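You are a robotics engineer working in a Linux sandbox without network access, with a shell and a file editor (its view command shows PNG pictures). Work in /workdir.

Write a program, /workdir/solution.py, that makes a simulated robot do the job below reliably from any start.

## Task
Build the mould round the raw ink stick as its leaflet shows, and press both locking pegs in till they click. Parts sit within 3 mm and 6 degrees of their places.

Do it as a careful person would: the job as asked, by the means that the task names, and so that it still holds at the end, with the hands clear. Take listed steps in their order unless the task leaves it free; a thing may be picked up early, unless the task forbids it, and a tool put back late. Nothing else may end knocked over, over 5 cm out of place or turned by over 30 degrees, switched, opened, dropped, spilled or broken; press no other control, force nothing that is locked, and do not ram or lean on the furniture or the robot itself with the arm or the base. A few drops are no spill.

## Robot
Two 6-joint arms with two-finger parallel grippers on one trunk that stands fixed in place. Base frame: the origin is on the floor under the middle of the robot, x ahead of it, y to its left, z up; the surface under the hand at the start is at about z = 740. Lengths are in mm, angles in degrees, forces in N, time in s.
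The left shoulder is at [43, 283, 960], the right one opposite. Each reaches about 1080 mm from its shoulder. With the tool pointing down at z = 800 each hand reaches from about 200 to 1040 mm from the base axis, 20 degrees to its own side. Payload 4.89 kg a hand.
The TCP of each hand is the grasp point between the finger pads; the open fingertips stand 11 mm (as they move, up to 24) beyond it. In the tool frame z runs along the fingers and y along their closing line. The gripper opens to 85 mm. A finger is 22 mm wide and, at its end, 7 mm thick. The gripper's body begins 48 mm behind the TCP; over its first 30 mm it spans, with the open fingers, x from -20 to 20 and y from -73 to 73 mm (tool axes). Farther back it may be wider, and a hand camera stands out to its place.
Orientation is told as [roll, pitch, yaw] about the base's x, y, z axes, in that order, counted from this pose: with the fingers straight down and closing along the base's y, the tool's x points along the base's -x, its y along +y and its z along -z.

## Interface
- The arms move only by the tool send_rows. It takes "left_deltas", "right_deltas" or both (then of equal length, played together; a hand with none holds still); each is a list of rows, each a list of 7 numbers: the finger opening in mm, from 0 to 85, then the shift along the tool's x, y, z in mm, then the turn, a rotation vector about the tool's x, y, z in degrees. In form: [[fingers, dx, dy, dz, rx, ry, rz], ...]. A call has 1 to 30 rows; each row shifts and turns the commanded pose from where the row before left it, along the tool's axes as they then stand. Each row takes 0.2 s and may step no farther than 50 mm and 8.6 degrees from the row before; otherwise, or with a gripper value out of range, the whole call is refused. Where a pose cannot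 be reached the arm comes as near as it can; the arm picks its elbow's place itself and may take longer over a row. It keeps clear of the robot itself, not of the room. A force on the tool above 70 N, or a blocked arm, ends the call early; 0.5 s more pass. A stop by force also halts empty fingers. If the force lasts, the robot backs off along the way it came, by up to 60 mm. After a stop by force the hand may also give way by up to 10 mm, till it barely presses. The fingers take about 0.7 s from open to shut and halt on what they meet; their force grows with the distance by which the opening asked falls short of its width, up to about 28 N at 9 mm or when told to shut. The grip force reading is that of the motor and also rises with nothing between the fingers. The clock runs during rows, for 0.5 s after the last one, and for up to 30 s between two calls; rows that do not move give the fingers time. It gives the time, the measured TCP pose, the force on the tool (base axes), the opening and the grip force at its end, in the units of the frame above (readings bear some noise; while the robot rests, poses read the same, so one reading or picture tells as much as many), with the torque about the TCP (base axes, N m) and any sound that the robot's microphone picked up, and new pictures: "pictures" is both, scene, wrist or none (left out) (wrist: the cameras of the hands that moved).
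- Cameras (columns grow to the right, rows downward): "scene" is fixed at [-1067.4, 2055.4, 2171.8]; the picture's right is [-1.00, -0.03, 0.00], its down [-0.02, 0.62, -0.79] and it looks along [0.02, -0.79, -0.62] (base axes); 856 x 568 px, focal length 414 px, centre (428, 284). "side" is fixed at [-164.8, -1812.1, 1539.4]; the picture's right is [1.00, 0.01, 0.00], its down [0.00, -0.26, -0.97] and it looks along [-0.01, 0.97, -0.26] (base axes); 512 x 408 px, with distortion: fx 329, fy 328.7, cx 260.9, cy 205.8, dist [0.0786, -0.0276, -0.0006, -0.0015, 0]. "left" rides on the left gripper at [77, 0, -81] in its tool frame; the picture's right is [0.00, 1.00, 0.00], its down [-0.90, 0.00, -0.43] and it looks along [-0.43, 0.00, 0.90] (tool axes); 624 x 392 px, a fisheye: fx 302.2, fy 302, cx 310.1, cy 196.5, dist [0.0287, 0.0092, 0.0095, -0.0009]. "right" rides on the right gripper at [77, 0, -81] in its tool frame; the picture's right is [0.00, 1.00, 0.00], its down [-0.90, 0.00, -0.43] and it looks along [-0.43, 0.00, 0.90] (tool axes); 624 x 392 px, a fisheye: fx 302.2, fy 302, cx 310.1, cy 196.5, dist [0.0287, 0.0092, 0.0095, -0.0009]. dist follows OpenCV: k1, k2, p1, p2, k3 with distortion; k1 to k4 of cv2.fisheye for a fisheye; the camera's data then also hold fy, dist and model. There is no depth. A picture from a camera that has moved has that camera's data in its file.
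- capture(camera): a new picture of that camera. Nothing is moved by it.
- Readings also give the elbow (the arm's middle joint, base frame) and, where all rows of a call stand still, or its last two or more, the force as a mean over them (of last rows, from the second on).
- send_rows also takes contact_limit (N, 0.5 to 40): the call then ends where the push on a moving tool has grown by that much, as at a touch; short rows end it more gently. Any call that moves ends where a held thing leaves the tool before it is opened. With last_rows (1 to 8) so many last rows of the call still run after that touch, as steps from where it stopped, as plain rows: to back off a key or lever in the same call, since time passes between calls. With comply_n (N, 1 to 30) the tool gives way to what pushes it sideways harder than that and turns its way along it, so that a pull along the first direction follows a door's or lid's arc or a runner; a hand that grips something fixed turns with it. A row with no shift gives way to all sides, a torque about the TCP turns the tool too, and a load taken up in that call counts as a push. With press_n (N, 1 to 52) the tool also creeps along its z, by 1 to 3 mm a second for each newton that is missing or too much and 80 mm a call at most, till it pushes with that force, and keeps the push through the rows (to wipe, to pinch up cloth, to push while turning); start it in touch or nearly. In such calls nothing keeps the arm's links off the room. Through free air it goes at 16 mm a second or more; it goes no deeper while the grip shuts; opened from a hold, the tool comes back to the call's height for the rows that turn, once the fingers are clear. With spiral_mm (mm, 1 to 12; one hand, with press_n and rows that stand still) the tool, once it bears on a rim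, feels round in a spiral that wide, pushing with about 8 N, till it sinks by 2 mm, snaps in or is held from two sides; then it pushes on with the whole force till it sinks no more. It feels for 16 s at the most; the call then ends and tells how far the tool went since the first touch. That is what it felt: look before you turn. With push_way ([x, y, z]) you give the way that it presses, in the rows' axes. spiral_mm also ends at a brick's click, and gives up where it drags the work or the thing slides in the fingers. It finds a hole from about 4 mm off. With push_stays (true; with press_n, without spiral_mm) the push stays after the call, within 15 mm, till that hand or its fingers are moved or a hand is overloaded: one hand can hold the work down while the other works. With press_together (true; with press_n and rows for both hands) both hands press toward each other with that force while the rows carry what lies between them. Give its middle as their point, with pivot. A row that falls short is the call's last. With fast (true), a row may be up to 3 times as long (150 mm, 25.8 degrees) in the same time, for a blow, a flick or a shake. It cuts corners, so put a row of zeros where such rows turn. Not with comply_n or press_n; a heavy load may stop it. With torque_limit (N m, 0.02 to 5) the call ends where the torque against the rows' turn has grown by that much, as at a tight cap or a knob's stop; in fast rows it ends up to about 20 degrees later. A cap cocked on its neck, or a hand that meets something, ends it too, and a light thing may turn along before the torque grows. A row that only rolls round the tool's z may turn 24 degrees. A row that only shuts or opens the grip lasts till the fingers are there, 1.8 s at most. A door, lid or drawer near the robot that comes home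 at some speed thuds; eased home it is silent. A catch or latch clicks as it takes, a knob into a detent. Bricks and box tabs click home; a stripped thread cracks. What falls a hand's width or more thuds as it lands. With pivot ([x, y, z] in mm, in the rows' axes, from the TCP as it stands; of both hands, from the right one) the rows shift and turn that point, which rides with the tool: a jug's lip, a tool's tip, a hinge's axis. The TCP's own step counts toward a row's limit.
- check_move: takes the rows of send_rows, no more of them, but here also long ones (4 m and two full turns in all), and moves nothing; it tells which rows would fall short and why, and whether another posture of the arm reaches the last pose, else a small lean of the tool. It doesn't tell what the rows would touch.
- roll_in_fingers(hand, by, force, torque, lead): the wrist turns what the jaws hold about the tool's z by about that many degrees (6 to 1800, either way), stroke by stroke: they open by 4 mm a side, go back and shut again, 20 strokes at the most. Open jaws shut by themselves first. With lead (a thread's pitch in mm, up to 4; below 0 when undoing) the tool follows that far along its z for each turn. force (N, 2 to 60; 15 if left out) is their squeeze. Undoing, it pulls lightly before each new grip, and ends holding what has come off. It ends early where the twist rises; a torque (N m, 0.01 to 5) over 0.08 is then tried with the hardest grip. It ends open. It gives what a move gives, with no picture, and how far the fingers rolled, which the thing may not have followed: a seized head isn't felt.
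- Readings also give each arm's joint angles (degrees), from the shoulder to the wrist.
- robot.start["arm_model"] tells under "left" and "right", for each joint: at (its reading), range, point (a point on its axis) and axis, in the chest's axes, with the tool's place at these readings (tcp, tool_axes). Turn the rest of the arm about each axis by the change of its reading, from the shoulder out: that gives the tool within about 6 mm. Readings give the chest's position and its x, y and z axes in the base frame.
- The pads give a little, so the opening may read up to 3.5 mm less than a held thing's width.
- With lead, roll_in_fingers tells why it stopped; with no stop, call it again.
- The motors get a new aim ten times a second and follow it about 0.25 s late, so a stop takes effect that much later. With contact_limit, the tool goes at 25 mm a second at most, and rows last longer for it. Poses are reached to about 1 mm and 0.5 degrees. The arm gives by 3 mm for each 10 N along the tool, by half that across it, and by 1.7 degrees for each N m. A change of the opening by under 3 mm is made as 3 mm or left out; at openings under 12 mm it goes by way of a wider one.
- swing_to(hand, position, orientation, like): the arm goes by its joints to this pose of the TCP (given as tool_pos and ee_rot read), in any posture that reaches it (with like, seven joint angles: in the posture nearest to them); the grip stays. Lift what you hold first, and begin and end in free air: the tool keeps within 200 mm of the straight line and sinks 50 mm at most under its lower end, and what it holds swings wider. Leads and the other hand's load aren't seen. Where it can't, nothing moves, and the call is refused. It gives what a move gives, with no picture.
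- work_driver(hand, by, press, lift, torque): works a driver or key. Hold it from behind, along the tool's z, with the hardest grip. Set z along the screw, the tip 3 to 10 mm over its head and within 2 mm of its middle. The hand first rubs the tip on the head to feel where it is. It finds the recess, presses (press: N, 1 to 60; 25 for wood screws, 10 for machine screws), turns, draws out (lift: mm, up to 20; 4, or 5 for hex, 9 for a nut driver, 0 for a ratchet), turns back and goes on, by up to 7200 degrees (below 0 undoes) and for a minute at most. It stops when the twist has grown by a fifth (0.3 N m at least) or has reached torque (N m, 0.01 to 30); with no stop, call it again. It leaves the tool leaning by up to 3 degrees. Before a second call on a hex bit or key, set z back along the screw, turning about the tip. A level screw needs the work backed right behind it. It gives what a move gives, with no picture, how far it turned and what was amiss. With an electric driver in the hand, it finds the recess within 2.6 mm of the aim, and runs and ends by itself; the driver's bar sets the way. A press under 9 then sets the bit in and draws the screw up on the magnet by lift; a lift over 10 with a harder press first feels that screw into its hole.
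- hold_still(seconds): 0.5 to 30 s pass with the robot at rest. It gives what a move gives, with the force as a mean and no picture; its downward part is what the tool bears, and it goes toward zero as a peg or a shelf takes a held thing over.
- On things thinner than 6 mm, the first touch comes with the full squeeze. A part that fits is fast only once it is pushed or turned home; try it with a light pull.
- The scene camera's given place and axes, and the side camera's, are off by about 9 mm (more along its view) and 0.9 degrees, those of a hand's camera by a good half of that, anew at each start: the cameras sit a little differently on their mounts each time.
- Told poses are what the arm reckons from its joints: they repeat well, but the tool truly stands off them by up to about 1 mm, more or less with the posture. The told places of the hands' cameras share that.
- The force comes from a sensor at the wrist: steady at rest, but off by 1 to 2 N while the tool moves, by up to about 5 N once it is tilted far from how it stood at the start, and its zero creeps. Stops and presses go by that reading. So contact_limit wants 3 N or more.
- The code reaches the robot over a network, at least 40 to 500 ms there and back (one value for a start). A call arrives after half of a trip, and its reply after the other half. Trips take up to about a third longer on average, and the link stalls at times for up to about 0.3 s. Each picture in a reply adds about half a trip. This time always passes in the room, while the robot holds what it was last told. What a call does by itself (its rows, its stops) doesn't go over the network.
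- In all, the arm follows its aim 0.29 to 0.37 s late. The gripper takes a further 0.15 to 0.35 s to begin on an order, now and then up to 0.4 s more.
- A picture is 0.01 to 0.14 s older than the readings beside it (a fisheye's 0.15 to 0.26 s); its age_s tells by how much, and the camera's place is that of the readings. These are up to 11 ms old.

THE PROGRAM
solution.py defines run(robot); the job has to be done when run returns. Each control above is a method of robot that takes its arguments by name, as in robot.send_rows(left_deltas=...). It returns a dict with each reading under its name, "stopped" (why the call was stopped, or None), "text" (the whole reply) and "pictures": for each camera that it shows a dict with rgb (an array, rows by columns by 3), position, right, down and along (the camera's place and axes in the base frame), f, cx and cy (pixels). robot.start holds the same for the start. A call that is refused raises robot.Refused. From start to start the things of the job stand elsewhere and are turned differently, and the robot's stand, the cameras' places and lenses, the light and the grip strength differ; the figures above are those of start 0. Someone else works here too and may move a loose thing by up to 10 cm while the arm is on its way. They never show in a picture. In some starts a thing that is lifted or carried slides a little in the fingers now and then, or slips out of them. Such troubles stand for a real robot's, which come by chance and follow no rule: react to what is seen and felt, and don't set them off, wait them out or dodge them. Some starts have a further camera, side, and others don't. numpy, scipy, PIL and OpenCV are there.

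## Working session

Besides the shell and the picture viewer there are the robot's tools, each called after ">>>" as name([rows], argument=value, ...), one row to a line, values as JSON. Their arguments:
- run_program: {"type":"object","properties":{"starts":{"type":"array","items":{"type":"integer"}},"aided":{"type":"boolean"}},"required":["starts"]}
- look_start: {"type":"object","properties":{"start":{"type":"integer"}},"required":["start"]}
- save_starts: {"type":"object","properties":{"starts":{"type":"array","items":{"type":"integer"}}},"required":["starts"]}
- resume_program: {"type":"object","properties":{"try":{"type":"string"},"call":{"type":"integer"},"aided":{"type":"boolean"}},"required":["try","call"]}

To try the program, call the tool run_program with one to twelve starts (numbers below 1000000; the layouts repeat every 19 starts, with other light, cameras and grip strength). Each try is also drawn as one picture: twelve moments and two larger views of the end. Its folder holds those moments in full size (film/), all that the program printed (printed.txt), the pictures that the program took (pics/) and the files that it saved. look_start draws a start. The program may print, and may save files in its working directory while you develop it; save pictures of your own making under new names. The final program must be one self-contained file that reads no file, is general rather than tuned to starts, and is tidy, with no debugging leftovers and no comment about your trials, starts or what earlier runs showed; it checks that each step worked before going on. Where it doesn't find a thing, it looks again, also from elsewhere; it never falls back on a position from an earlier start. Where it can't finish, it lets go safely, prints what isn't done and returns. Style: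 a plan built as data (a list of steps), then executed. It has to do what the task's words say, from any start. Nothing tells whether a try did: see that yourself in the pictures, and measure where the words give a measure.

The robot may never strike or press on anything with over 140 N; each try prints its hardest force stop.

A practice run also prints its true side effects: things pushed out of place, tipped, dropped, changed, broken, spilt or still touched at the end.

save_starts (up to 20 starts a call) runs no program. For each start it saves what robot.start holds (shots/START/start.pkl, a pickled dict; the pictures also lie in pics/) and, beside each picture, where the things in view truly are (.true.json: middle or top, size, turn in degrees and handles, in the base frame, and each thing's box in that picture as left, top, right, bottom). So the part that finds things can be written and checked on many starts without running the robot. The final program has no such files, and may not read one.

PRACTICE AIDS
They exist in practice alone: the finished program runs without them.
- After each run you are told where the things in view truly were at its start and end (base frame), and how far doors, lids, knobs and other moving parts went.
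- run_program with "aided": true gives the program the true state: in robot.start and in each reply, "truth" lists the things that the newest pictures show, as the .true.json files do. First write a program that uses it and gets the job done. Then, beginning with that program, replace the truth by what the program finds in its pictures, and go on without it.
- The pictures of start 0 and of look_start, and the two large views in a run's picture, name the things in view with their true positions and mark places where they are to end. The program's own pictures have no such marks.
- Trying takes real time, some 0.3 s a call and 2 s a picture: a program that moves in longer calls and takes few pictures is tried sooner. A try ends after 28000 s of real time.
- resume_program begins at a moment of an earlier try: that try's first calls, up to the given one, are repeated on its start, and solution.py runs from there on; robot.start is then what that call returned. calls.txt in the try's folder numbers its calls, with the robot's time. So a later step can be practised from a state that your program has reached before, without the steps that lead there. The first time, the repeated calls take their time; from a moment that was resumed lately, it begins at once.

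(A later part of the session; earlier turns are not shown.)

```bash
cd /workdir && sed -n 1,420p solution.py
```

```text
"""Builds the ink stick mould in the order of its leaflet and locks it with the two pegs.

Each hand camera is first calibrated on the mould's base. Every part is then found by its colour,
measured by fitting its edges, measured again in the fingers, and lowered into its seat by touch.
Lengths are in mm, angles in degrees. A pose is a 4 x 4 matrix. A hand's frame has its origin at
the TCP, z from the fingers to the wrist, y along the closing line and the camera towards -x.
"""
import itertools
from contextlib import suppress
from dataclasses import dataclass
from functools import lru_cache

import cv2
import numpy as np
from numpy.linalg import inv, norm
from scipy.ndimage import maximum_filter1d
from scipy.optimize import least_squares
from scipy.spatial import ConvexHull
from scipy.spatial.distance import cdist
from scipy.spatial.transform import Rotation

TABLE = 740.0


class Setback(Exception):
    """A move or a check failed; the step may be tried again."""


class Impasse(Setback):
    """A setback that trying again is not likely to mend."""


def best(choices):
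    """Of (merit, choice) pairs, the choice with the most merit; None if there is none."""
    return max(choices, key=lambda pair: pair[0], default=(0, None))[1]


# ---------------------------------------------------------------- geometry

def frame(position=(0, 0, 0), rpy=(0, 0, 0)):
    pose = np.eye(4)
    pose[:3, :3] = Rotation.from_euler("xyz", rpy, degrees=True).as_matrix()
    pose[:3, 3] = position
    return pose


def angles(pose):
    """Roll, pitch and yaw of a pose."""
    m = pose[:3, :3]
    return np.degrees([np.arctan2(m[2, 1], m[2, 2]), np.arctan2(-m[2, 0], np.hypot(m[2, 1], m[2, 2])),
                       np.arctan2(m[1, 0], m[0, 0])])


def spelled(pose):
    """A pose as six numbers: position, roll, pitch and yaw."""
    return np.r_[pose[:3, 3], angles(pose)]


def posed(numbers):
    return frame(numbers[:3], numbers[3:])


def turn_of(pose):
    return Rotation.from_matrix(pose[:3, :3]).as_rotvec(degrees=True)


def apply(pose, points):
    return np.asarray(points, float) @ pose[:3, :3].T + pose[:3, 3]


def raised(pose, height):
    return frame((0, 0, height)) @ pose


def apart(a, b):
    return norm(a[:3, 3] - b[:3, 3])


def moved(pose, shift):
    return frame(shift) @ pose


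def askew(a, b):
    return norm(turn_of(a @ inv(b)))


def tilt(pose):
    return np.degrees(np.arccos(np.clip(pose[2, 2], -1, 1)))


def box(size, centre=(0, 0, 0)):
    return np.array(list(itertools.product((-0.5, 0.5), repeat=3))) * size + centre


def rounded_box(size, radius):
    arc = [(np.cos(a), np.sin(a), 0) for a in np.radians((0, 30, 60))]
    ways = [np.roll(way, axis) for way in arc for axis in range(3)]
    return np.vstack([box(np.array(size) - 2 * radius * (1 - way)) for way in ways])


def turned_solid(profile):
    """Corners of a body of revolution about x, from its (x, radius) pairs."""
    around = np.radians(np.arange(0, 360, 15))
    return np.array([(x, r * np.cos(a), r * np.sin(a)) for x, r in profile for a in around])


def box_skin(size, centre, pitch):
    """Points that cover the faces of a box."""
    axes = [np.linspace(-0.5, 0.5, max(2, int(np.ceil(s / pitch)) + 1)) for s in size]
    grid = np.stack(np.meshgrid(*axes), -1).reshape(-1, 3)
    return grid[np.abs(grid).max(1) > 0.499] * size + centre


class Shape:
    """Convex solids and flat circles, with points along their edges to be sought in pictures."""

    def __init__(self, solids, circles=(), pitch=2.5):
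        self.corners = np.vstack(solids)
        self.radius = norm(self.corners, axis=1).max()
        self.planes, rows = [], []
        for corners in solids:
            hull = ConvexHull(corners)
            self.planes.append(np.unique(hull.equations.round(5), axis=0))
            normals = hull.equations[:, :3]
            for face, neighbours in enumerate(hull.neighbors):
                for opposite, other in enumerate(neighbours):
                    if other > face and normals[face] @ normals[other] < 0.9999:
                        a, b = corners[np.delete(hull.simplices[face], opposite)]
                        count = max(1, round(norm(b - a) / pitch))
                        rows += [np.r_[a + (b - a) * (i + 0.5) / count, (b - a) / norm(b - a),
                                       normals[face], normals[other]] for i in range(count)]
        for x, y, z, radius in circles:
            up = np.sign(z) or 1.0
            for a in np.linspace(0, 2 * np.pi, 16, endpoint=False):
                c, s = np.cos(a), np.sin(a)
                rows.append([x + radius * c, y + radius * s, z, -s, c, 0, 0, 0, up, 0, 0, up])
        self.points, self.tangents, self.normals_a, self.normals_b = np.split(np.array(rows), 4, axis=1)
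        agree = (self.normals_a * self.normals_b).sum(1)
        self.sharp = (agree < 0.3) | (agree > 0.9999)

    def distance(self, points):
        """How far points lie outside the shape at least (all in the shape's frame)."""
        return np.min([(points @ planes[:, :3].T + planes[:, 3]).max(1) for planes in self.planes], axis=0)

    def hides(self, points, eye):
        """Which points the shape hides from the eye (all in the shape's frame)."""
        way = eye - points
        way /= norm(way, axis=1, keepdims=True)
        hidden = np.zeros(len(points), bool)
        for planes in self.planes:
            slope = way @ planes[:, :3].T + 1e-9
            crossing = -(points @ planes[:, :3].T + planes[:, 3]) / slope
            enter = np.where(slope < 0, crossing, 0).max(1).clip(0)
            leave = np.where(slope > 0, crossing, np.inf).min(1)
            hidden |= leave > enter + 1.5
        return hidden

    def outline(self, eye):
        """Indices of the edge points that show as edges from the eye (in the shape's frame)."""
        way = eye - self.points
        way /= norm(way, axis=1, keepdims=True)
        a, b = (way * self.normals_a).sum(1), (way * self.normals_b).sum(1)
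        front, back = np.maximum(a, b), np.minimum(a, b)
        index = np.nonzero(np.where(self.sharp, front > 0.15, (front > 0) & (back <= 0)))[0]
        return index[~self.hides(self.points[index], eye)]


# ---------------------------------------------------------------- the things

@dataclass(eq=False)
class Kind:
    """A sort of thing. Its frame lies in its middle, with x along it and z up."""
    name: str
    size: tuple
    colour: str
    shape: Shape
    count: int = 1
    bite: float = 9.0    # how far the fingertips reach down its sides
    turns: tuple = (0, 180)    # turns about z that leave it the same
    rolls: tuple = (0, 180)    # turns about x that leave it the same
    bulk: tuple = (0, 0, 0)    # the middle of its thickest part
    faintness: float = 1.03    # how much worse its edges show in its seat than in the open

    @property
    def symmetries(self):
        return [frame(rpy=(roll, 0, turn)) for roll in self.rolls for turn in self.turns]

    def half_height(self, attitude):
        return np.abs(attitude[2, :3]) @ self.size / 2


def drilled(name, size, colour, holes, radius, **more):
    circles = [(x, 0, side * size[2] / 2, radius) for x in holes for side in (-1, 1)]
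    return Kind(name, size, colour, Shape([box(size)], circles), **more)


SIDES = (-1, 1)
POST_AT, POST_TOP, PLATE = 83.0, 43.0, (223.4, 89.3, 20.0)

# The base's frame lies in the middle of the plate's upper face.
BASE = Kind("base", PLATE, "copper", Shape(
    [box(PLATE, (0, 0, -10))]
    + [box((25.7, 37.3, POST_TOP), (s * POST_AT, 0, POST_TOP / 2)) for s in SIDES]
    + [box((25.7, 4.85, 7), (s * POST_AT, t * 16.25, 46.4)) for s in SIDES for t in SIDES],
    [(s * POST_AT, 0, POST_TOP, 4.2) for s in SIDES]
    + [(s * 102, t * 33.95, 1.0, 3.8) for s in SIDES for t in SIDES], pitch=3.5))
DIE = Kind("carved die", (80, 24, 12), "yellow", Shape([box((79.8, 23.9, 12))]), rolls=(0,))
END = drilled("end block", (24, 24, 28), "brown", (0,), 3.35, count=2, turns=(0, 90, 180, 270), faintness=1.15)
CHEEK = drilled("side cheek", (130, 16, 28), "pale", (-45, 45), 3.25, count=2, bite=12.0)
INK = Kind("ink stick", (77, 22, 12), "black", Shape([rounded_box((76.8, 21.6, 12), 2.3)]), bite=6.5, faintness=1.35)
RED = Kind("pressing block", (80, 24, 18), "red", Shape([rounded_box((79.9, 23.8, 18), 1.5)]), bite=11.0)
YOKE = drilled("yoke", (192, 26, 12), "white", (-POST_AT, POST_AT), 4.5)
HOLDER = drilled("peg holder", (100, 44, 32), "pale", (-26, 26), 4.4)
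PEG = Kind("locking peg", (44, 19, 19), "blue", Shape(
    [turned_solid([(-22, 7), (-19, 9.5), (-5, 9.5), (-4, 8.5)]),
     turned_solid([(-4, 3.8), (20, 3.8), (22, 2.3)])], pitch=1.5),
    count=2, turns=(0,), rolls=tuple(range(0, 360, 15)), bulk=(-12, 0, 0))
# Things that are only kept clear of. The leaflet's frame lies in the middle of its foot.
PINS = Kind("pins", PLATE, "yellow", Shape(
    [box((5, 5, height), (s * u, v, height / 2)) for s in SIDES
     for u, v, height in ((25, 0, 7), (52.8, 0, 16.4), (45, 20.7, 16.4), (45, -20.7, 16.4))]))
LEAFLET = Kind("leaflet", (420, 12, 0), "white", Shape(
    [np.array([(s * 216, y, z) for s in SIDES for y, z in ((10, 0), (-190, 275), (-290, 0))])], pitch=50), count=3)
LOOSE_KINDS = (HOLDER, DIE, END, CHEEK, INK, RED, YOKE, PEG)
# The ways in which a thing can rest: upright, upside down, on its sides and on its ends.
ATTITUDES = [frame(rpy=rpy) for rpy in ((0, 0, 0), (180, 0, 0), (90, 0, 0), (-90, 0, 0), (0, 90, 0), (0, -90, 0))]


@dataclass(eq=False)
class Thing:
    kind: Kind
    pose: np.ndarray
    score: float = 1.0

    def distance(self, points):
        return self.kind.shape.distance(apply(inv(self.pose), points))

    @property
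    def top(self):
        return apply(self.pose, self.kind.shape.corners)[:, 2].max()

    def is_at(self, other):
        return self.kind is other.kind and apart(self.pose, other.pose) < 8

    def gap(self, other):
        """The room between two things; below 0 if they run into each other."""
        return min(a.distance(apply(b.pose, np.vstack([b.kind.shape.points, b.kind.shape.points / 2]))).min()
                   for a, b in ((self, other), (other, self)))


def clearance(things, points, enough=40.0, floor=TABLE):
    """The least distance from the points to the table and the things, up to what is enough."""
    room = min(enough, points[:, 2].min() - floor)
    for thing in things:
        near = norm(points - thing.pose[:3, 3], axis=1) < thing.kind.shape.radius + enough
        if near.any():
            room = min(room, thing.distance(points[near]).min())
    return room


# ---------------------------------------------------------------- the gripper

OPEN, SHUT = 85.0, 0.0
STEEPEST = 70.0    # how far the hand may lean


def leaning_cost(hand):
    return (tilt(hand) / 25) ** 3


def tip_length(opening):
    """How far the fingertips stand beyond the TCP; they swing on links of 57.5 mm."""
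    return np.sqrt(57.5 ** 2 - (opening / 2 - 5.7) ** 2) - 33.4


def finger_boxes(opening):
    """(size, centre) of boxes round the pads, knuckles and links, in the hand's frame."""
    half, tip = opening / 2, -tip_length(opening)
    spans = [(22, half, half + 7.5, tip, tip + 38), (22, half + 4, half + 14.5, tip + 5, tip + 38),
             (33, half + 4, half + 16, tip + 33, tip + 45), (30, half + 1, half + 31, tip + 40, tip + 58),
             (40, min(half, 8), max(half + 31, 60), tip + 52, 55)]
    return [((width, outer - inner, top - foot), (0, side * (inner + outer) / 2, (foot + top) / 2))
            for width, inner, outer, foot, top in spans for side in SIDES]


@lru_cache(maxsize=64)
def gripper_skin(opening):
    """Points that cover the fingers, the gripper's body and the camera, in the hand's frame."""
    body = [((42, 140, 30), (0, 0, 63)), ((78, 130, 30), (0, 0, 93)), ((84, 84, 100), (0, 0, 158)),
            ((64, 70, 56), (-74, 0, 92))]
    return np.vstack([box_skin(size, centre, 5) for size, centre in finger_boxes(opening)]
                     + [box_skin(size, centre, 12) for size, centre in body])


@dataclass(eq=False)
class Grasp:
    pose: np.ndarray    # of the hand, in the thing's frame
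    width: float
    cost: float
    moves: float    # how often a part taken like this has to be laid down before it can go to its seat
    rests: tuple = ()    # the attitudes in which it can be laid down


def side_grasps(kind, size, core, middle=(0, 0, 0)):
    """Grasps across a part's size, straight and slanting, with what they cost in firmness.

    The pads have to lie on the core, a box round middle.
    """
    pad = box_skin((20, 0, 36), (0, 0, 19), 2)
    ways = [side * axis for axis in np.eye(3) for side in SIDES]
    for y, z in itertools.permutations(ways, 2):
        width = np.abs(y) @ size
        if y @ z or width > OPEN - 5:
            continue
        face = np.eye(4)
        face[:3, :3], face[:3, 3] = np.column_stack([np.cross(y, z), y, z]), middle * (y == 0)
        length, _, height = np.abs(face[:3, :3].T) @ core
        seats = kind is not PEG and any(askew(turn, face) < 1 for turn in kind.symmetries)
        shifts = {side * s for s in (0, 4, 7, 12, *range(16, 97, 8)) if s <= max(7, length / 2 - 4) for side in SIDES}
        for shift, bite, slant in itertools.product(shifts, {4.5, 6.5, 9, 12, kind.bite}, (0, -25, 25, -45, 45)):
            tips = frame((shift, 0, height / 2 - bite), (0, slant, 0))
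            area = 4.0 * (np.abs(apply(tips, pad)[:, ::2]) <= (length / 2, height / 2)).all(1).sum()
            if area >= min(85, 0.9 * length * height):
                direct = seats and slant == 0 and bite <= kind.bite and abs(shift) <= max(4, min(length / 2 - 12, 56))
                cost = 3 * (kind.bite - bite) + abs(shift) / 4 if direct else max(0, 300 - area) / 12 + abs(shift) / 12
                yield Grasp(face @ tips @ frame((0, 0, tip_length(width))), width,
                            cost + 10 * (width > 70) + 15 * (width < 10), 0 if direct else np.inf)


@lru_cache(maxsize=None)
def grasps(kind):
    """All ways to take a part, and for each attitude how often it has to be laid down on the way to its seat."""
    if kind is PEG:
        head = frame((-12.5, 0, 0), (0, 45, 180)) @ frame((-3.5, 0, tip_length(19) - 3.5))
        found = [*(Grasp(attitude @ head, 19, 0, 0) for attitude in ATTITUDES[:4]),
                 *side_grasps(kind, kind.size, (14, 5, 5), kind.bulk),
                 *side_grasps(kind, (OPEN, 7.6, 7.6), (12, 5, 5), (12, 0, 0))]
    else:
        found = list(side_grasps(kind, kind.size, kind.size))
    attitudes = range(4 if kind is PEG else 6)
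    for grasp in found:
        skin = apply(grasp.pose, gripper_skin(grasp.width))
        grasp.rests = [k for k in attitudes if tilt(ATTITUDES[k] @ grasp.pose) < STEEPEST
                       and (skin @ ATTITUDES[k][2, :3]).min() > 1.5 - kind.half_height(ATTITUDES[k])]
    for _ in range(3):
        to_go = {k: min((grasp.moves for grasp in found if k in grasp.rests), default=np.inf) for k in attitudes}
        for grasp in found:
            grasp.moves = min([grasp.moves] + [1 + to_go[k] for k in grasp.rests])
    for grasp in found:
        grasp.cost += min((leaning_cost(ATTITUDES[k] @ grasp.pose) for k in grasp.rests if to_go[k] < grasp.moves),
                          default=0)
    return found, to_go


def ways_to_lay(kind, grasp, span):
    """Ways to lay down a part that is held like this: the regrasps left, its pose at rest, and the hand's pose.

    To spare the hand a steep lean, a block may be set on an edge from which it tips onto its face.
    """
    ways = []
    for k, to_go in grasps(kind)[1].items():
        height = kind.half_height(ATTITUDES[k])
        resting = raised(ATTITUDES[k], height)
        hand = resting @ grasp
        towards_wrist = frame(rpy=(0, 0, 90 * round(np.degrees(np.arctan2(hand[1, 2], hand[0, 2])) / 90)))
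        half_width = np.abs(towards_wrist[:3, 0] @ resting[:3, :3]) @ kind.size / 2
        edge = towards_wrist @ frame((-half_width, 0, 0))
        for tip in (0,) if kind is PEG or abs(hand[2, 1]) > 0.3 else (0, 15, 30):
            on_edge = edge @ frame(rpy=(0, -tip, 0)) @ inv(edge)
            settles = tip < np.degrees(np.arctan2(half_width, height)) - 20 and (on_edge @ resting)[2, 3] < height + 12
            if ((settles or not tip) and tilt(on_edge @ hand) < STEEPEST + 5
                    and apply(on_edge @ hand, gripper_skin(span))[:, 2].min() > -3):
                ways.append((to_go, leaning_cost(on_edge @ hand) + tip / 8, resting, on_edge @ hand))
    return [(to_go, resting, hand) for to_go, _, resting, hand in sorted(ways, key=lambda way: way[:2])]

# ---------------------------------------------------------------- vision

# Colours as log(R/G), log(G/B) and log brightness, relative to the table: lit from above, then shaded.
COLOURS = {
    "table": [(0.0, 0.0, 0.0), (0.03, 0.02, -0.35), (0.03, 0.0, -0.75), (0.13, 0.14, -0.05),
              (0.13, 0.14, -0.35)],
    "white": [(0.13, 0.09, 0.35)],
    "paper": [(0.13, 0.09, 0.35), (0.13, 0.12, 0.05), (0.13, 0.14, -0.35)],
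    "black": [(0.16, 0.11, -0.8), (0.16, 0.11, -1.3)],
    "pale": [(0.29, 0.38, 0.12), (0.35, 0.45, -0.55)],
    "copper": [(0.43, 0.40, -0.13), (0.48, 0.44, -0.75)],
    "brown": [(0.40, 0.31, -0.46), (0.42, 0.33, -1.15)],
    "yellow": [(0.28, 0.71, 0.0), (0.30, 0.85, -0.7)],
    "red": [(0.78, 0.19, -0.3), (0.88, 0.14, -1.1)],
    "blue": [(-0.12, -0.26, -0.3), (-0.14, -0.30, -0.8)],
}
COLOUR_SCALE = np.array([1.0, 1.0, 0.35])
GRID, GRID_CORNER = 2.0, (420, -540)


def table_grid(height, half_width=-GRID_CORNER[1]):
    x, y = np.meshgrid(np.arange(GRID_CORNER[0], 1000, GRID), np.arange(-half_width, half_width, GRID), indexing="ij")
    return np.dstack([x, y, np.full(x.shape, height)])


def sample(image, pixels, mode=cv2.INTER_LINEAR):
    """The image's values at a two-dimensional array of pixel places; 0 outside."""
    return cv2.remap(image, pixels.astype(np.float32), None, mode)


class View:
    """A picture of a hand camera, with the hand's pose and the camera's pose on the hand, its mount."""

    def __init__(self, picture, hand, opening, mount):
        self.hand, self.opening = hand, opening
        self.focal = np.array([picture["f"], picture["fy"]], float)
        self.centre = np.array([picture["cx"], picture["cy"]], float)
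        self.lens = np.array(picture["dist"], float)
        self.image = cv2.GaussianBlur(picture["rgb"].astype(np.float32), (0, 0), 0.6) + 4
        self.remount(mount)
        self.image *= 150 / self.table_colour()
        logs = np.log(cv2.GaussianBlur(self.image, (0, 0), 0.6) / 150)
        red, green, blue = np.moveaxis(logs, 2, 0)
        tone = np.dstack([red - green, green - blue, logs.mean(2)]) * COLOUR_SCALE
        shades = [(name, i, shade) for name, row in COLOURS.items() for i, shade in enumerate(row)]
```

>>> run_program(starts=[93001,93002,93003,93004,93005,93006,93007,93008,93009,93010], aided=false)

```text
start 93001: the program ran to its end; ended at 803 s after 274 calls; force stops 0; side effects: none; picture: runs/066_start93001/film.png
truly, at the start (base frame, mm): carved die middle [568.0, 163.0, 746.0], turned -25.0 degrees; end block middle [585.0, 259.0, 754.0], turned -6.0 degrees; side cheek middle [621.0, -177.0, 754.0], turned -178.0 degrees; end block middle [573.0, 333.0, 754.0], turned -50.0 degrees; side cheek middle [722.0, -34.0, 754.0], turned 0.0 degrees; raw ink stick middle [600.0, 396.0, 746.0], turned -9.0 degrees; red pressing block middle [758.0, 345.0, 749.0], turned -43.0 degrees; mould yoke middle [671.0, 266.0, 746.0], turned -90.0 degrees; blue locking peg middle [676.0, 126.0, 749.0], turned -111.0 degrees; blue locking peg middle [594.0, 57.0, 749.0], turned 19.0 degrees; peg holder middle [617.0, -98.0, 756.0], turned -90.0 degrees
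truly, at the end (base frame, mm): carved die middle [747.0, 100.0, 766.0], turned 90.0 degrees; end block middle [747.0, 153.0, 774.0], turned 90.0 degrees; side cheek middle [768.0, 100.0, 774.0], turned 90.0 degrees; end block middle [747.0, 47.0, 774.0], turned -90.0 degrees; side cheek middle [726.0, 100.0, 774.0], turned -90.0 degrees; raw ink stick middle [748.0, 100.0, 778.0], turned -90.0 degrees; red pressing block middle [748.0, 100.0, 793.0], turned 90.0 degrees; mould yoke middle [747.0, 100.0, 809.0], turned -90.0 degrees; blue locking peg middle [747.0, 17.0, 811.0], turned 168.0 degrees; blue locking peg middle [747.0, 183.0, 811.0], turned -178.0 degrees; blue-bound cane middle [575.0, -605.0, 755.0], turned -179.0 degrees; pocket brush middle [589.0, 635.0, 752.0], turned 0.0 degrees; white-bound cane middle [621.0, -605.0, 755.0], turned -179.0 degrees; brush rest middle [590.0, 650.0, 746.0], turned -90.0 degrees; cane rest middle [642.0, -605.0, 746.0], turned -90.0 degrees; brass brush cap middle [670.0, 585.0, 761.0], turned -90.0 degrees
set the second end block: the end block does not lie as it did

start 93002: the program ran to its end; ended at 702 s after 262 calls; force stops 0; side effects: none; picture: runs/066_start93002/film.png
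truly, at the start (base frame, mm): carved die middle [541.0, 204.0, 746.0], turned 120.0 degrees; end block middle [773.0, -150.0, 754.0], turned 24.0 degrees; side cheek middle [691.0, -267.0, 754.0], turned -174.0 degrees; end block middle [496.0, 112.0, 754.0], turned -171.0 degrees; side cheek middle [665.0, -386.0, 754.0], turned 31.0 degrees; raw ink stick middle [504.0, -180.0, 746.0], turned 111.0 degrees; red pressing block middle [729.0, 136.0, 749.0], turned -113.0 degrees; mould yoke middle [602.0, -86.0, 746.0], turned 70.0 degrees; blue locking peg middle [493.0, -31.0, 749.0], turned -169.0 degrees; blue locking peg middle [480.0, -321.0, 749.0], turned -123.0 degrees; peg holder middle [567.0, -298.0, 756.0], turned -90.0 degrees; brass brush cap middle [620.0, 385.0, 761.0], turned -90.0 degrees; cork stopper middle [697.0, 387.0, 751.0], turned -90.0 degrees; mould leaflet middle [907.0, -126.0, 873.0], turned -91.0 degrees; pocket brush middle [539.0, 435.0, 752.0], turned 0.0 degrees; brush rest middle [540.0, 450.0, 746.0], turned -90.0 degrees
truly, at the end (base frame, mm): carved die middle [697.0, -100.0, 766.0], turned 90.0 degrees; end block middle [697.0, -153.0, 774.0], turned 89.0 degrees; side cheek middle [718.0, -100.0, 774.0], turned 90.0 degrees; end block middle [697.0, -47.0, 774.0], turned -90.0 degrees; side cheek middle [676.0, -100.0, 774.0], turned 90.0 degrees; raw ink stick middle [698.0, -100.0, 778.0], turned 90.0 degrees; red pressing block middle [698.0, -100.0, 793.0], turned -90.0 degrees; mould yoke middle [697.0, -100.0, 809.0], turned 90.0 degrees; blue locking peg middle [697.0, -17.0, 811.0], turned -169.0 degrees; blue locking peg middle [697.0, -183.0, 811.0], turned 149.0 degrees; brush rest middle [540.0,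 450.0, 746.0], turned -90.0 degrees; white mixing dish middle [620.0, 462.0, 749.0], turned -90.0 degrees; brass brush cap middle [620.0, 385.0, 761.0], turned -90.0 degrees; peg holder middle [567.0, -298.0, 756.0], turned -90.0 degrees; paint block middle [662.0, 630.0, 753.0], turned -90.0 degrees; blue-bound cane middle [525.0, -805.0, 755.0], turned -179.0 degrees

start 93003: the program ran to its end; ended at 794 s after 291 calls; force stops 0; side effects: none; picture: runs/066_start93003/film.png
truly, at the start (base frame, mm): carved die middle [932.0, 219.0, 746.0], turned -167.0 degrees; end block middle [662.0, 83.0, 754.0], turned 43.0 degrees; side cheek middle [870.0, -121.0, 754.0], turned 94.0 degrees; end block middle [593.0, 102.0, 754.0], turned 146.0 degrees; side cheek middle [820.0, -343.0, 754.0], turned 176.0 degrees; raw ink stick middle [674.0, 167.0, 746.0], turned 92.0 degrees; red pressing block middle [799.0, 141.0, 749.0], turned -121.0 degrees; mould yoke middle [645.0, -32.0, 746.0], turned -134.0 degrees; blue locking peg middle [856.0, -27.0, 749.0], turned -11.0 degrees; blue locking peg middle [812.0, -203.0, 749.0], turned -152.0 degrees; peg holder middle [667.0, -248.0, 756.0], turned -90.0 degrees; brass brush cap middle [720.0, 435.0, 761.0], turned -90.0 degrees; pocket brush middle [639.0, 485.0, 752.0], turned 0.0 degrees
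truly, at the end (base frame, mm): carved die middle [797.0, -50.0, 766.0], turned 90.0 degrees; end block middle [797.0, 4.0, 774.0], turned -180.0 degrees; side cheek middle [777.0, -49.0, 774.0], turned 90.0 degrees; end block middle [797.0, -103.0, 774.0], turned -90.0 degrees; side cheek middle [818.0, -49.0, 774.0], turned 90.0 degrees; raw ink stick middle [797.0, -49.0, 778.0], turned 90.0 degrees; red pressing block middle [797.0, -50.0, 793.0], turned 90.0 degrees; mould yoke middle [797.0, -50.0, 809.0], turned 90.0 degrees; blue locking peg middle [797.0, 33.0, 811.0], turned 175.0 degrees; blue locking peg middle [797.0, -133.0, 811.0], turned -163.0 degrees; pocket brush middle [639.0, 485.0, 752.0], turned 0.0 degrees; brush rest middle [640.0, 500.0, 746.0], turned -90.0 degrees; blue-bound cane middle [625.0, -755.0, 755.0], turned -179.0 degrees; brass brush cap middle [720.0, 435.0, 761.0], turned -90.0 degrees; white mixing dish middle [720.0, 512.0, 749.0], turned -90.0 degrees; white-bound cane middle [671.0, -755.0, 755.0], turned -179.0 degrees

start 93004: the program ran to its end; ended at 721 s after 263 calls; force stops 0; side effects: none; picture: runs/066_start93004/film.png
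truly, at the start (base frame, mm): carved die middle [622.0, 20.0, 746.0], turned 83.0 degrees; end block middle [780.0, 284.0, 754.0], turned 101.0 degrees; side cheek middle [798.0, -272.0, 754.0], turned -99.0 degrees; end block middle [771.0, 115.0, 754.0], turned 11.0 degrees; side cheek middle [651.0, -224.0, 754.0], turned 61.0 degrees; raw ink stick middle [603.0, 392.0, 746.0], turned 74.0 degrees; red pressing block middle [639.0, 293.0, 749.0], turned 18.0 degrees; mould yoke middle [554.0, 37.0, 746.0], turned 83.0 degrees; blue locking peg middle [485.0, -111.0, 750.0], turned -174.0 degrees; blue locking peg middle [715.0, -114.0, 749.0], turned 95.0 degrees; peg holder middle [567.0, -148.0, 756.0], turned -90.0 degrees; mould leaflet middle [903.0, 37.0, 873.0], turned -88.0 degrees; black-bound cane middle [663.0, -655.0, 755.0], turned -179.0 degrees; red-bound cane middle [617.0, -655.0, 755.0], turned -179.0 degrees; white-bound cane middle [571.0, -655.0, 755.0], turned -179.0 degrees
truly, at the end (base frame, mm): carved die middle [697.0, 50.0, 766.0], turned 90.0 degrees; end block middle [697.0, 103.0, 774.0], turned -89.0 degrees; side cheek middle [676.0, 51.0, 774.0], turned -90.0 degrees; end block middle [697.0, -2.0, 774.0], turned -90.0 degrees; side cheek middle [718.0, 51.0, 774.0], turned -90.0 degrees; red pressing block middle [698.0, 51.0, 793.0], turned -90.0 degrees; mould yoke middle [697.0, 50.0, 809.0], turned 90.0 degrees; blue locking peg middle [697.0, -33.0, 811.0], turned 150.0 degrees; blue locking peg middle [697.0, 133.0, 811.0], turned 161.0 degrees; pocket brush middle [539.0, 585.0, 752.0], turned 0.0 degrees; brush rest middle [540.0, 600.0, 746.0], turned -90.0 degrees; blue-bound cane middle [525.0, -655.0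, 755.0], turned -179.0 degrees; brass brush cap middle [620.0, 535.0, 761.0], turned -90.0 degrees; white-bound cane middle [571.0, -655.0, 755.0], turned -179.0 degrees; white mixing dish middle [620.0, 612.0, 749.0], turned -90.0 degrees; cane rest middle [592.0, -655.0, 746.0], turned -90.0 degrees
stick the second peg in: the locking peg does not lie as it did

start 93005: the program ran to its end; ended at 647 s after 239 calls; force stops 0; side effects: none; picture: runs/066_start93005/film.png
truly, at the start (base frame, mm): carved die middle [740.0, 258.0, 746.0], turned -124.0 degrees; end block middle [722.0, 367.0, 754.0], turned -42.0 degrees; side cheek middle [720.0, -196.0, 754.0], turned -179.0 degrees; end block middle [825.0, -39.0, 754.0], turned -19.0 degrees; side cheek middle [762.0, -116.0, 754.0], turned 157.0 degrees; raw ink stick middle [569.0, 162.0, 746.0], turned 92.0 degrees; red pressing block middle [596.0, 257.0, 749.0], turned -31.0 degrees; mould yoke middle [663.0, 83.0, 746.0], turned 105.0 degrees; blue locking peg middle [593.0, -236.0, 749.0], turned -179.0 degrees; blue locking peg middle [554.0, -26.0, 749.0], turned 117.0 degrees; peg holder middle [617.0, -148.0, 756.0], turned -90.0 degrees
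truly, at the end (base frame, mm): carved die middle [747.0, 50.0, 766.0], turned 90.0 degrees; end block middle [747.0, -3.0, 774.0], turned -90.0 degrees; side cheek middle [726.0, 50.0, 774.0], turned 90.0 degrees; end block middle [747.0, 103.0, 774.0], turned 90.0 degrees; side cheek middle [768.0, 50.0, 774.0], turned -90.0 degrees; raw ink stick middle [747.0, 50.0, 778.0], turned 90.0 degrees; red pressing block middle [747.0, 50.0, 793.0], turned 90.0 degrees; mould yoke middle [747.0, 50.0, 809.0], turned -90.0 degrees; blue locking peg middle [747.0, 133.0, 811.0], turned -154.0 degrees; blue locking peg middle [747.0, -33.0, 811.0], turned -178.0 degrees; pocket brush middle [589.0, 585.0, 752.0], turned 0.0 degrees; brush rest middle [590.0, 600.0, 746.0], turned -90.0 degrees; blue-bound cane middle [575.0, -655.0, 755.0], turned -179.0 degrees; white-bound cane middle [621.0, -655.0, 755.0], turned -179.0 degrees; brass brush cap middle [670.0, 535.0, 761.0], turned -90.0 degrees; cane rest middle [642.0, -655.0, 746.0], turned -90.0 degrees

start 93006: the program ran to its end; ended at 763 s after 265 calls; force stops 0; side effects: none; picture: runs/066_start93006/film.png
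truly, at the start (base frame, mm): carved die middle [617.0, 249.0, 746.0], turned -67.0 degrees; end block middle [601.0, 29.0, 754.0], turned -156.0 degrees; side cheek middle [550.0, -144.0, 754.0], turned 175.0 degrees; end block middle [506.0, 217.0, 754.0], turned -63.0 degrees; side cheek middle [717.0, -295.0, 754.0], turned 2.0 degrees; raw ink stick middle [764.0, -11.0, 746.0], turned 104.0 degrees; red pressing block middle [545.0, -33.0, 749.0], turned 15.0 degrees; mould yoke middle [492.0, -276.0, 746.0], turned 85.0 degrees; blue locking peg middle [519.0, 130.0, 749.0], turned 139.0 degrees; blue locking peg middle [615.0, -362.0, 749.0], turned 82.0 degrees; peg holder middle [567.0, -298.0, 756.0], turned -90.0 degrees; brass brush cap middle [620.0, 385.0, 761.0], turned -90.0 degrees; pocket brush middle [539.0, 435.0, 752.0], turned 0.0 degrees; brush rest middle [540.0, 450.0, 746.0], turned -90.0 degrees; cork stopper middle [697.0, 387.0, 751.0], turned -90.0 degrees; mould leaflet middle [903.0, -100.0, 873.0], turned -90.0 degrees
truly, at the end (base frame, mm): carved die middle [697.0, -100.0, 766.0], turned 90.0 degrees; end block middle [697.0, -47.0, 774.0], turned -180.0 degrees; side cheek middle [718.0, -100.0, 774.0], turned -90.0 degrees; end block middle [697.0, -153.0, 774.0], turned 90.0 degrees; side cheek middle [676.0, -100.0, 774.0], turned -90.0 degrees; raw ink stick middle [697.0, -100.0, 778.0], turned 91.0 degrees; red pressing block middle [697.0, -99.0, 793.0], turned -90.0 degrees; mould yoke middle [697.0, -100.0, 809.0], turned 90.0 degrees; blue locking peg middle [697.0, -17.0, 811.0], turned 169.0 degrees; blue locking peg middle [697.0, -183.0, 811.0], turned 178.0 degrees; pocket brush middle [539.0, 435.0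, 752.0], turned 0.0 degrees; brush rest middle [540.0, 450.0, 746.0], turned -90.0 degrees; white mixing dish middle [620.0, 462.0, 749.0], turned -90.0 degrees; brass brush cap middle [620.0, 385.0, 761.0], turned -90.0 degrees; peg holder middle [567.0, -298.0, 756.0], turned -90.0 degrees; paint block middle [662.0, 630.0, 753.0], turned -90.0 degrees
set the first end block: the end block does not lie as it did

start 93007: the program ran to its end; ended at 910 s after 320 calls; force stops 0; side effects: none; picture: runs/066_start93007/film.png
truly, at the start (base frame, mm): carved die middle [597.0, 198.0, 746.0], turned -158.0 degrees; end block middle [716.0, 195.0, 754.0], turned -169.0 degrees; side cheek middle [749.0, -159.0, 754.0], turned 93.0 degrees; end block middle [644.0, 349.0, 754.0], turned 43.0 degrees; side cheek middle [657.0, -256.0, 754.0], turned 49.0 degrees; raw ink stick middle [516.0, 287.0, 746.0], turned 48.0 degrees; red pressing block middle [784.0, 370.0, 749.0], turned 12.0 degrees; mould yoke middle [554.0, 70.0, 746.0], turned -157.0 degrees; blue locking peg middle [638.0, 290.0, 749.0], turned -173.0 degrees; blue locking peg middle [678.0, -117.0, 749.0], turned -63.0 degrees; peg holder middle [567.0, -148.0, 756.0], turned -90.0 degrees; brass brush cap middle [620.0, 535.0, 761.0], turned -90.0 degrees; cork stopper middle [697.0, 537.0, 751.0], turned -90.0 degrees; pocket brush middle [539.0, 585.0, 752.0], turned 0.0 degrees; teal water pot middle [697.0, 615.0, 761.0], turned -90.0 degrees; white mixing dish middle [620.0, 612.0, 749.0], turned -90.0 degrees
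truly, at the end (base frame, mm): carved die middle [697.0, 50.0, 766.0], turned 90.0 degrees; end block middle [697.0, -3.0, 774.0], turned 0.0 degrees; side cheek middle [676.0, 50.0, 774.0], turned 90.0 degrees; end block middle [697.0, 103.0, 774.0], turned -180.0 degrees; side cheek middle [718.0, 50.0, 774.0], turned -90.0 degrees; raw ink stick middle [696.0, 52.0, 778.0], turned -91.0 degrees; red pressing block middle [698.0, 50.0, 793.0], turned 90.0 degrees; mould yoke middle [697.0, 50.0, 809.0], turned 90.0 degrees; blue locking peg middle [697.0, -33.0, 811.0], turned -177.0 degrees; blue locking peg middle [697.0, 133.0, 811.0], turned -146.0 degrees; pocket brush middle [539.0, 585.0, 752.0], turned 0.0 degrees; brush rest middle [540.0, 600.0, 746.0], turned -90.0 degrees; blue-bound cane middle [525.0, -655.0, 755.0], turned -179.0 degrees; white-bound cane middle [571.0, -655.0, 755.0], turned -179.0 degrees; cane rest middle [592.0, -655.0, 746.0], turned -90.0 degrees; white mixing dish middle [620.0, 612.0, 749.0], turned -90.0 degrees
set the second side cheek: the side cheek slipped from the fingers
stick the first peg in: the locking peg does not lie as it did

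start 93008: the program ran to its end; ended at 879 s after 305 calls; force stops 0; side effects: none; picture: runs/066_start93008/film.png
truly, at the start (base frame, mm): carved die middle [680.0, 338.0, 746.0], turned 40.0 degrees; end block middle [530.0, 227.0, 754.0], turned 111.0 degrees; side cheek middle [740.0, -293.0, 754.0], turned -49.0 degrees; end block middle [476.0, 5.0, 754.0], turned -178.0 degrees; side cheek middle [725.0, -179.0, 754.0], turned -30.0 degrees; raw ink stick middle [529.0, 165.0, 746.0], turned 13.0 degrees; red pressing block middle [734.0, 186.0, 749.0], turned -89.0 degrees; mould yoke middle [600.0, 121.0, 746.0], turned 89.0 degrees; blue locking peg middle [542.0, -57.0, 749.0], turned 179.0 degrees; blue locking peg middle [510.0, -298.0, 749.0], turned -163.0 degrees; peg holder middle [567.0, -198.0, 756.0], turned -90.0 degrees; brass brush cap middle [620.0, 485.0, 761.0], turned -90.0 degrees; cork stopper middle [697.0, 487.0, 751.0], turned -90.0 degrees; mould leaflet middle [906.0, -17.0, 873.0], turned -91.0 degrees; pocket brush middle [539.0, 535.0, 752.0], turned 0.0 degrees; white mixing dish middle [620.0, 562.0, 749.0], turned -90.0 degrees
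truly, at the end (base frame, mm): carved die middle [697.0, 0.0, 766.0], turned 90.0 degrees; end block middle [697.0, 53.0, 774.0], turned 90.0 degrees; side cheek middle [677.0, 0.0, 774.0], turned -90.0 degrees; end block middle [697.0, -53.0, 774.0], turned 180.0 degrees; side cheek middle [718.0, 0.0, 774.0], turned -90.0 degrees; raw ink stick middle [697.0, 0.0, 778.0], turned -90.0 degrees; red pressing block middle [698.0, 0.0, 793.0], turned -90.0 degrees; mould yoke middle [697.0, 1.0, 809.0], turned 90.0 degrees; blue locking peg middle [697.0, 83.0, 811.0], turned -168.0 degrees; blue locking peg middle [697.0, -83.0, 811.0], turned -120.0 degrees; pocket brush middle [539.0, 535.0, 752.0], turned 0.0 degrees; brush rest middle [540.0, 550.0, 746.0], turned -90.0 degrees; brass brush cap middle [620.0, 485.0, 761.0], turned -90.0 degrees; blue-bound cane middle [525.0, -705.0, 755.0], turned -179.0 degrees; white mixing dish middle [620.0, 562.0, 749.0], turned -90.0 degrees; white-bound cane middle [571.0, -705.0, 755.0], turned -179.0 degrees
set the first end block: the end block slipped from the fingers
stick the first peg in: the locking peg slipped from the fingers

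start 93009: the program ran to its end; ended at 755 s after 258 calls; force stops 0; side effects: none; picture: runs/066_start93009/film.png
truly, at the start (base frame, mm): carved die middle [799.0, 251.0, 746.0], turned 121.0 degrees; end block middle [719.0, 329.0, 754.0], turned -174.0 degrees; side cheek middle [791.0, -134.0, 754.0], turned 110.0 degrees; end block middle [647.0, 263.0, 754.0], turned -117.0 degrees; side cheek middle [772.0, -235.0, 754.0], turned -177.0 degrees; raw ink stick middle [676.0, 399.0, 746.0], turned 122.0 degrees; red pressing block middle [724.0, 226.0, 749.0], turned -65.0 degrees; mould yoke middle [587.0, 129.0, 746.0], turned 44.0 degrees; blue locking peg middle [561.0, -6.0, 749.0], turned -139.0 degrees; blue locking peg middle [827.0, 41.0, 749.0], turned -169.0 degrees; peg holder middle [617.0, -148.0, 756.0], turned -90.0 degrees; brass brush cap middle [670.0, 535.0, 761.0], turned -90.0 degrees; pocket brush middle [589.0, 585.0, 752.0], turned 0.0 degrees; cork stopper middle [747.0, 537.0, 751.0], turned -90.0 degrees; brush rest middle [590.0, 600.0, 746.0], turned -90.0 degrees
truly, at the end (base frame, mm): end block middle [747.0, 102.0, 774.0], turned 180.0 degrees; side cheek middle [768.0, 50.0, 774.0], turned -90.0 degrees; end block middle [747.0, -3.0, 774.0], turned 91.0 degrees; side cheek middle [727.0, 50.0, 774.0], turned 90.0 degrees; raw ink stick middle [748.0, 49.0, 778.0], turned -89.0 degrees; red pressing block middle [747.0, 50.0, 793.0], turned -90.0 degrees; mould yoke middle [747.0, 50.0, 809.0], turned 90.0 degrees; blue locking peg middle [747.0, -33.0, 811.0], turned -164.0 degrees; blue locking peg middle [747.0, 133.0, 811.0], turned -178.0 degrees; pocket brush middle [589.0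, 585.0, 752.0], turned 0.0 degrees; blue-bound cane middle [575.0, -655.0, 755.0], turned -179.0 degrees; brush rest middle [590.0, 600.0, 746.0], turned -90.0 degrees; white-bound cane middle [621.0, -655.0, 755.0], turned -179.0 degrees; brass brush cap middle [670.0, 535.0, 761.0], turned -90.0 degrees; cane rest middle [642.0, -655.0, 746.0], turned -90.0 degrees; white mixing dish middle [670.0, 612.0, 749.0], turned -90.0 degrees

start 93010: the program ran to its end; ended at 793 s after 282 calls; force stops 0; side effects: none; picture: runs/066_start93010/film.png
truly, at the start (base frame, mm): carved die middle [571.0, 216.0, 746.0], turned 38.0 degrees; end block middle [818.0, -34.0, 754.0], turned -35.0 degrees; side cheek middle [740.0, -147.0, 754.0], turned 2.0 degrees; end block middle [545.0, 80.0, 754.0], turned -139.0 degrees; side cheek middle [814.0, -262.0, 754.0], turned 174.0 degrees; raw ink stick middle [733.0, 292.0, 746.0], turned -67.0 degrees; red pressing block middle [799.0, 237.0, 749.0], turned -89.0 degrees; mould yoke middle [624.0, -2.0, 746.0], turned -99.0 degrees; blue locking peg middle [662.0, 210.0, 749.0], turned 97.0 degrees; blue locking peg middle [712.0, -260.0, 749.0], turned -56.0 degrees; peg holder middle [617.0, -198.0, 756.0], turned -90.0 degrees; brass brush cap middle [670.0, 485.0, 761.0], turned -90.0 degrees; cork stopper middle [747.0, 487.0, 751.0], turned -90.0 degrees; pocket brush middle [589.0, 535.0, 752.0], turned 0.0 degrees; white mixing dish middle [670.0, 562.0, 749.0], turned -90.0 degrees; brush rest middle [590.0, 550.0, 746.0], turned -90.0 degrees
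truly, at the end (base frame, mm): carved die middle [747.0, 0.0, 766.0], turned -90.0 degrees; end block middle [747.0, -53.0, 774.0], turned -90.0 degrees; side cheek middle [726.0, 0.0, 774.0], turned 90.0 degrees; end block middle [747.0, 53.0, 774.0], turned 90.0 degrees; side cheek middle [768.0, 0.0, 774.0], turned 90.0 degrees; raw ink stick middle [747.0, 0.0, 778.0], turned -90.0 degrees; red pressing block middle [747.0, 0.0, 793.0], turned -90.0 degrees; mould yoke middle [747.0, 0.0, 809.0], turned -90.0 degrees; blue locking peg middle [747.0, -83.0, 811.0], turned 169.0 degrees; blue locking peg middle [747.0, 83.0, 811.0], turned -146.0 degrees; pocket brush middle [589.0, 535.0, 752.0], turned 0.0 degrees; brush rest middle [590.0, 550.0, 746.0], turned -90.0 degrees; blue-bound cane middle [575.0, -705.0, 755.0], turned -179.0 degrees; brass brush cap middle [670.0, 485.0, 761.0], turned -90.0 degrees; white mixing dish middle [670.0, 562.0, 749.0], turned -90.0 degrees; white-bound cane middle [621.0, -705.0, 755.0], turned -179.0 degrees
set the second end block: the end block does not lie as it did
```

```bash
cd /workdir && cat dev/sheet.py; python3 dev/sheet.py 066_start93004:697,50 066_start93009:747,50 066_start93007:697,50; ls runs/066_start93009 runs/066_start93009/pics | head -80; cat runs/066_start93009/printed.txt
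```

```text
"""sheet.py RUN:bx,by ... : ink picture and two last pictures of each run, with the ink measured against the base"""
import sys, glob, json, cv2, numpy as np
sys.path.insert(0,'/workdir'); sys.dont_write_bytecode=True
import solution as S
from scipy.spatial.transform import Rotation
def cam(f):
    m=json.load(open(f[:-3]+'json')); P=np.eye(4)
    P[:3,:3]=Rotation.from_matrix(np.column_stack([m['right'],m['down'],m['along']])).as_matrix(); P[:3,3]=m['position']
    return m,P
def proj(m,P,pt):
    p=np.linalg.inv(P)@np.r_[pt,1]; r=np.hypot(p[0],p[1])+1e-9; a=np.arctan2(r,p[2])
    return p[:2]/r*a*m['f']+(m['cx'],m['cy'])
M=np.eye(4); M[:3,:3]=Rotation.from_matrix(np.column_stack([[0,1,0],[0.9,0,0.43],[0.43,0,-0.9]])).as_matrix(); M[:3,3]=(-77,0,81)
tiles=[]
for arg in sys.argv[1:]:
    run,b=arg.split(':'); bx,by=map(float,b.split(','))
    fs=[f for f in sorted(glob.glob(f'/workdir/runs/{run}/pics/*.png')) if 'left' in f or 'right' in f]
    ink=None
    for f in fs:
        m,P=cam(f); hand=P@np.linalg.inv(M)
        if np.hypot(hand[0,3]-bx,hand[1,3]-by)<12 and hand[2,3]>850 and S.tilt(hand)<8:
            im=cv2.imread(f).astype(float)
            us=[proj(m,P,(bx,by+d,784)).astype(int) for d in (-20,0,20)]
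            v=np.mean([im[u[1]-3:u[1]+4,u[0]-3:u[0]+4].reshape(-1,3).mean(0) for u in us],0)
            if v.max()<110 and v[2]/v[0]<1.45: ink=f
    row=[]
    for f in (ink,fs[-5],fs[-3]):
        if f is None: row.append(np.zeros((170,212,3),np.uint8)); continue
        m,P=cam(f); u=proj(m,P,(bx,by,785)); k=0.5 if f==ink else 0.66
        t=cv2.warpAffine(cv2.imread(f),np.array([[k,0,106-k*u[0]],[0,k,85-k*u[1]]]),(212,170),flags=cv2.INTER_AREA)
        cv2.putText(t,run.split('start')[1],(2,14),0,0.5,(0,0,255),1); row.append(t)
    if ink:
        m,P=cam(ink); m['rgb']=cv2.imread(ink)[:,:,::-1]
        view=S.View(m,P@np.linalg.inv(M),30,M)
        parts=[(S.END,(s*53,0,14)) for s in (-1,1)]+[(S.CHEEK,(0,s*20.9,14)) for s in (-1,1)]
        base=S.frame((bx,by,760),(0,0,90))
        shifts=[S.frame((u,v,z)) for u in range(-12,13,2) for v in range(-12,13,2) for z in range(-12,13,3)]
        base=S.slide_onto_edges(view,S.BASE,base,shifts)
        for _ in range(2):
            others=[S.Thing(k,base@S.frame(p)) for k,p in parts]
            base=S.fit_pose([view],S.BASE,base,(8,8,8,1.5,1.5,1.5),(3,2,1,0.5,0.5),others)
        t=S.measure(view,S.INK,base@S.frame((0,0,18)),others,(2,2,0.2,0.2,0.2,3),(2,1,0.5,0.5))
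        print(run,'base fit %.2f'%S.agreement(view,S.BASE,base,others)[0],'ink score %.2f'%t.score,'off',S.spelled(np.linalg.inv(base@S.frame((0,0,18)))@t.pose)[[0,1,5]].round(1))
    tiles.append(np.hstack(row))
while len(tiles)%2: tiles.append(np.zeros_like(tiles[0]))
cv2.imwrite('/workdir/view/v.png',np.vstack([np.hstack(tiles[i:i+2]) for i in range(0,len(tiles),2)]))
066_start93004 base fit 0.94 ink score 0.42 off [-0.1 -1.   3.8]
066_start93009 base fit 0.91 ink score 0.59 off [-0.   1.7 -0.2]
066_start93007 base fit 0.92 ink score 0.70 off [ 1.   1.3 -1.1]
runs/066_start93009:
calls.txt
film
film.png
pics
printed.txt
solution.py

runs/066_start93009/pics:
000_left.json
000_left.png
000_right.json
000_right.png
000_scene.json
000_scene.png
000_side.json
000_side.png
004_left.json
004_left.png
006_left.json
006_left.png
010_right.json
010_right.png
013_right.json
013_right.png
016_right.json
016_right.png
019_right.json
019_right.png
023_right.json
023_right.png
026_right.json
026_right.png
028_right.json
028_right.png
031_right.json
031_right.png
034_right.json
034_right.png
039_left.json
039_left.png
042_left.json
042_left.png
046_left.json
046_left.png
049_left.json
049_left.png
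051_left.json
051_left.png
054_left.json
054_left.png
056_left.json
056_left.png
060_left.json
060_left.png
062_left.json
062_left.png
068_left.json
068_left.png
071_left.json
071_left.png
073_left.json
073_left.png
078_left.json
078_left.png
081_left.json
081_left.png
083_left.json
083_left.png
089_left.json
089_left.png
093_left.json
093_left.png
096_left.json
096_left.png
101_left.json
101_left.png
103_left.json
103_left.png
106_left.json
```

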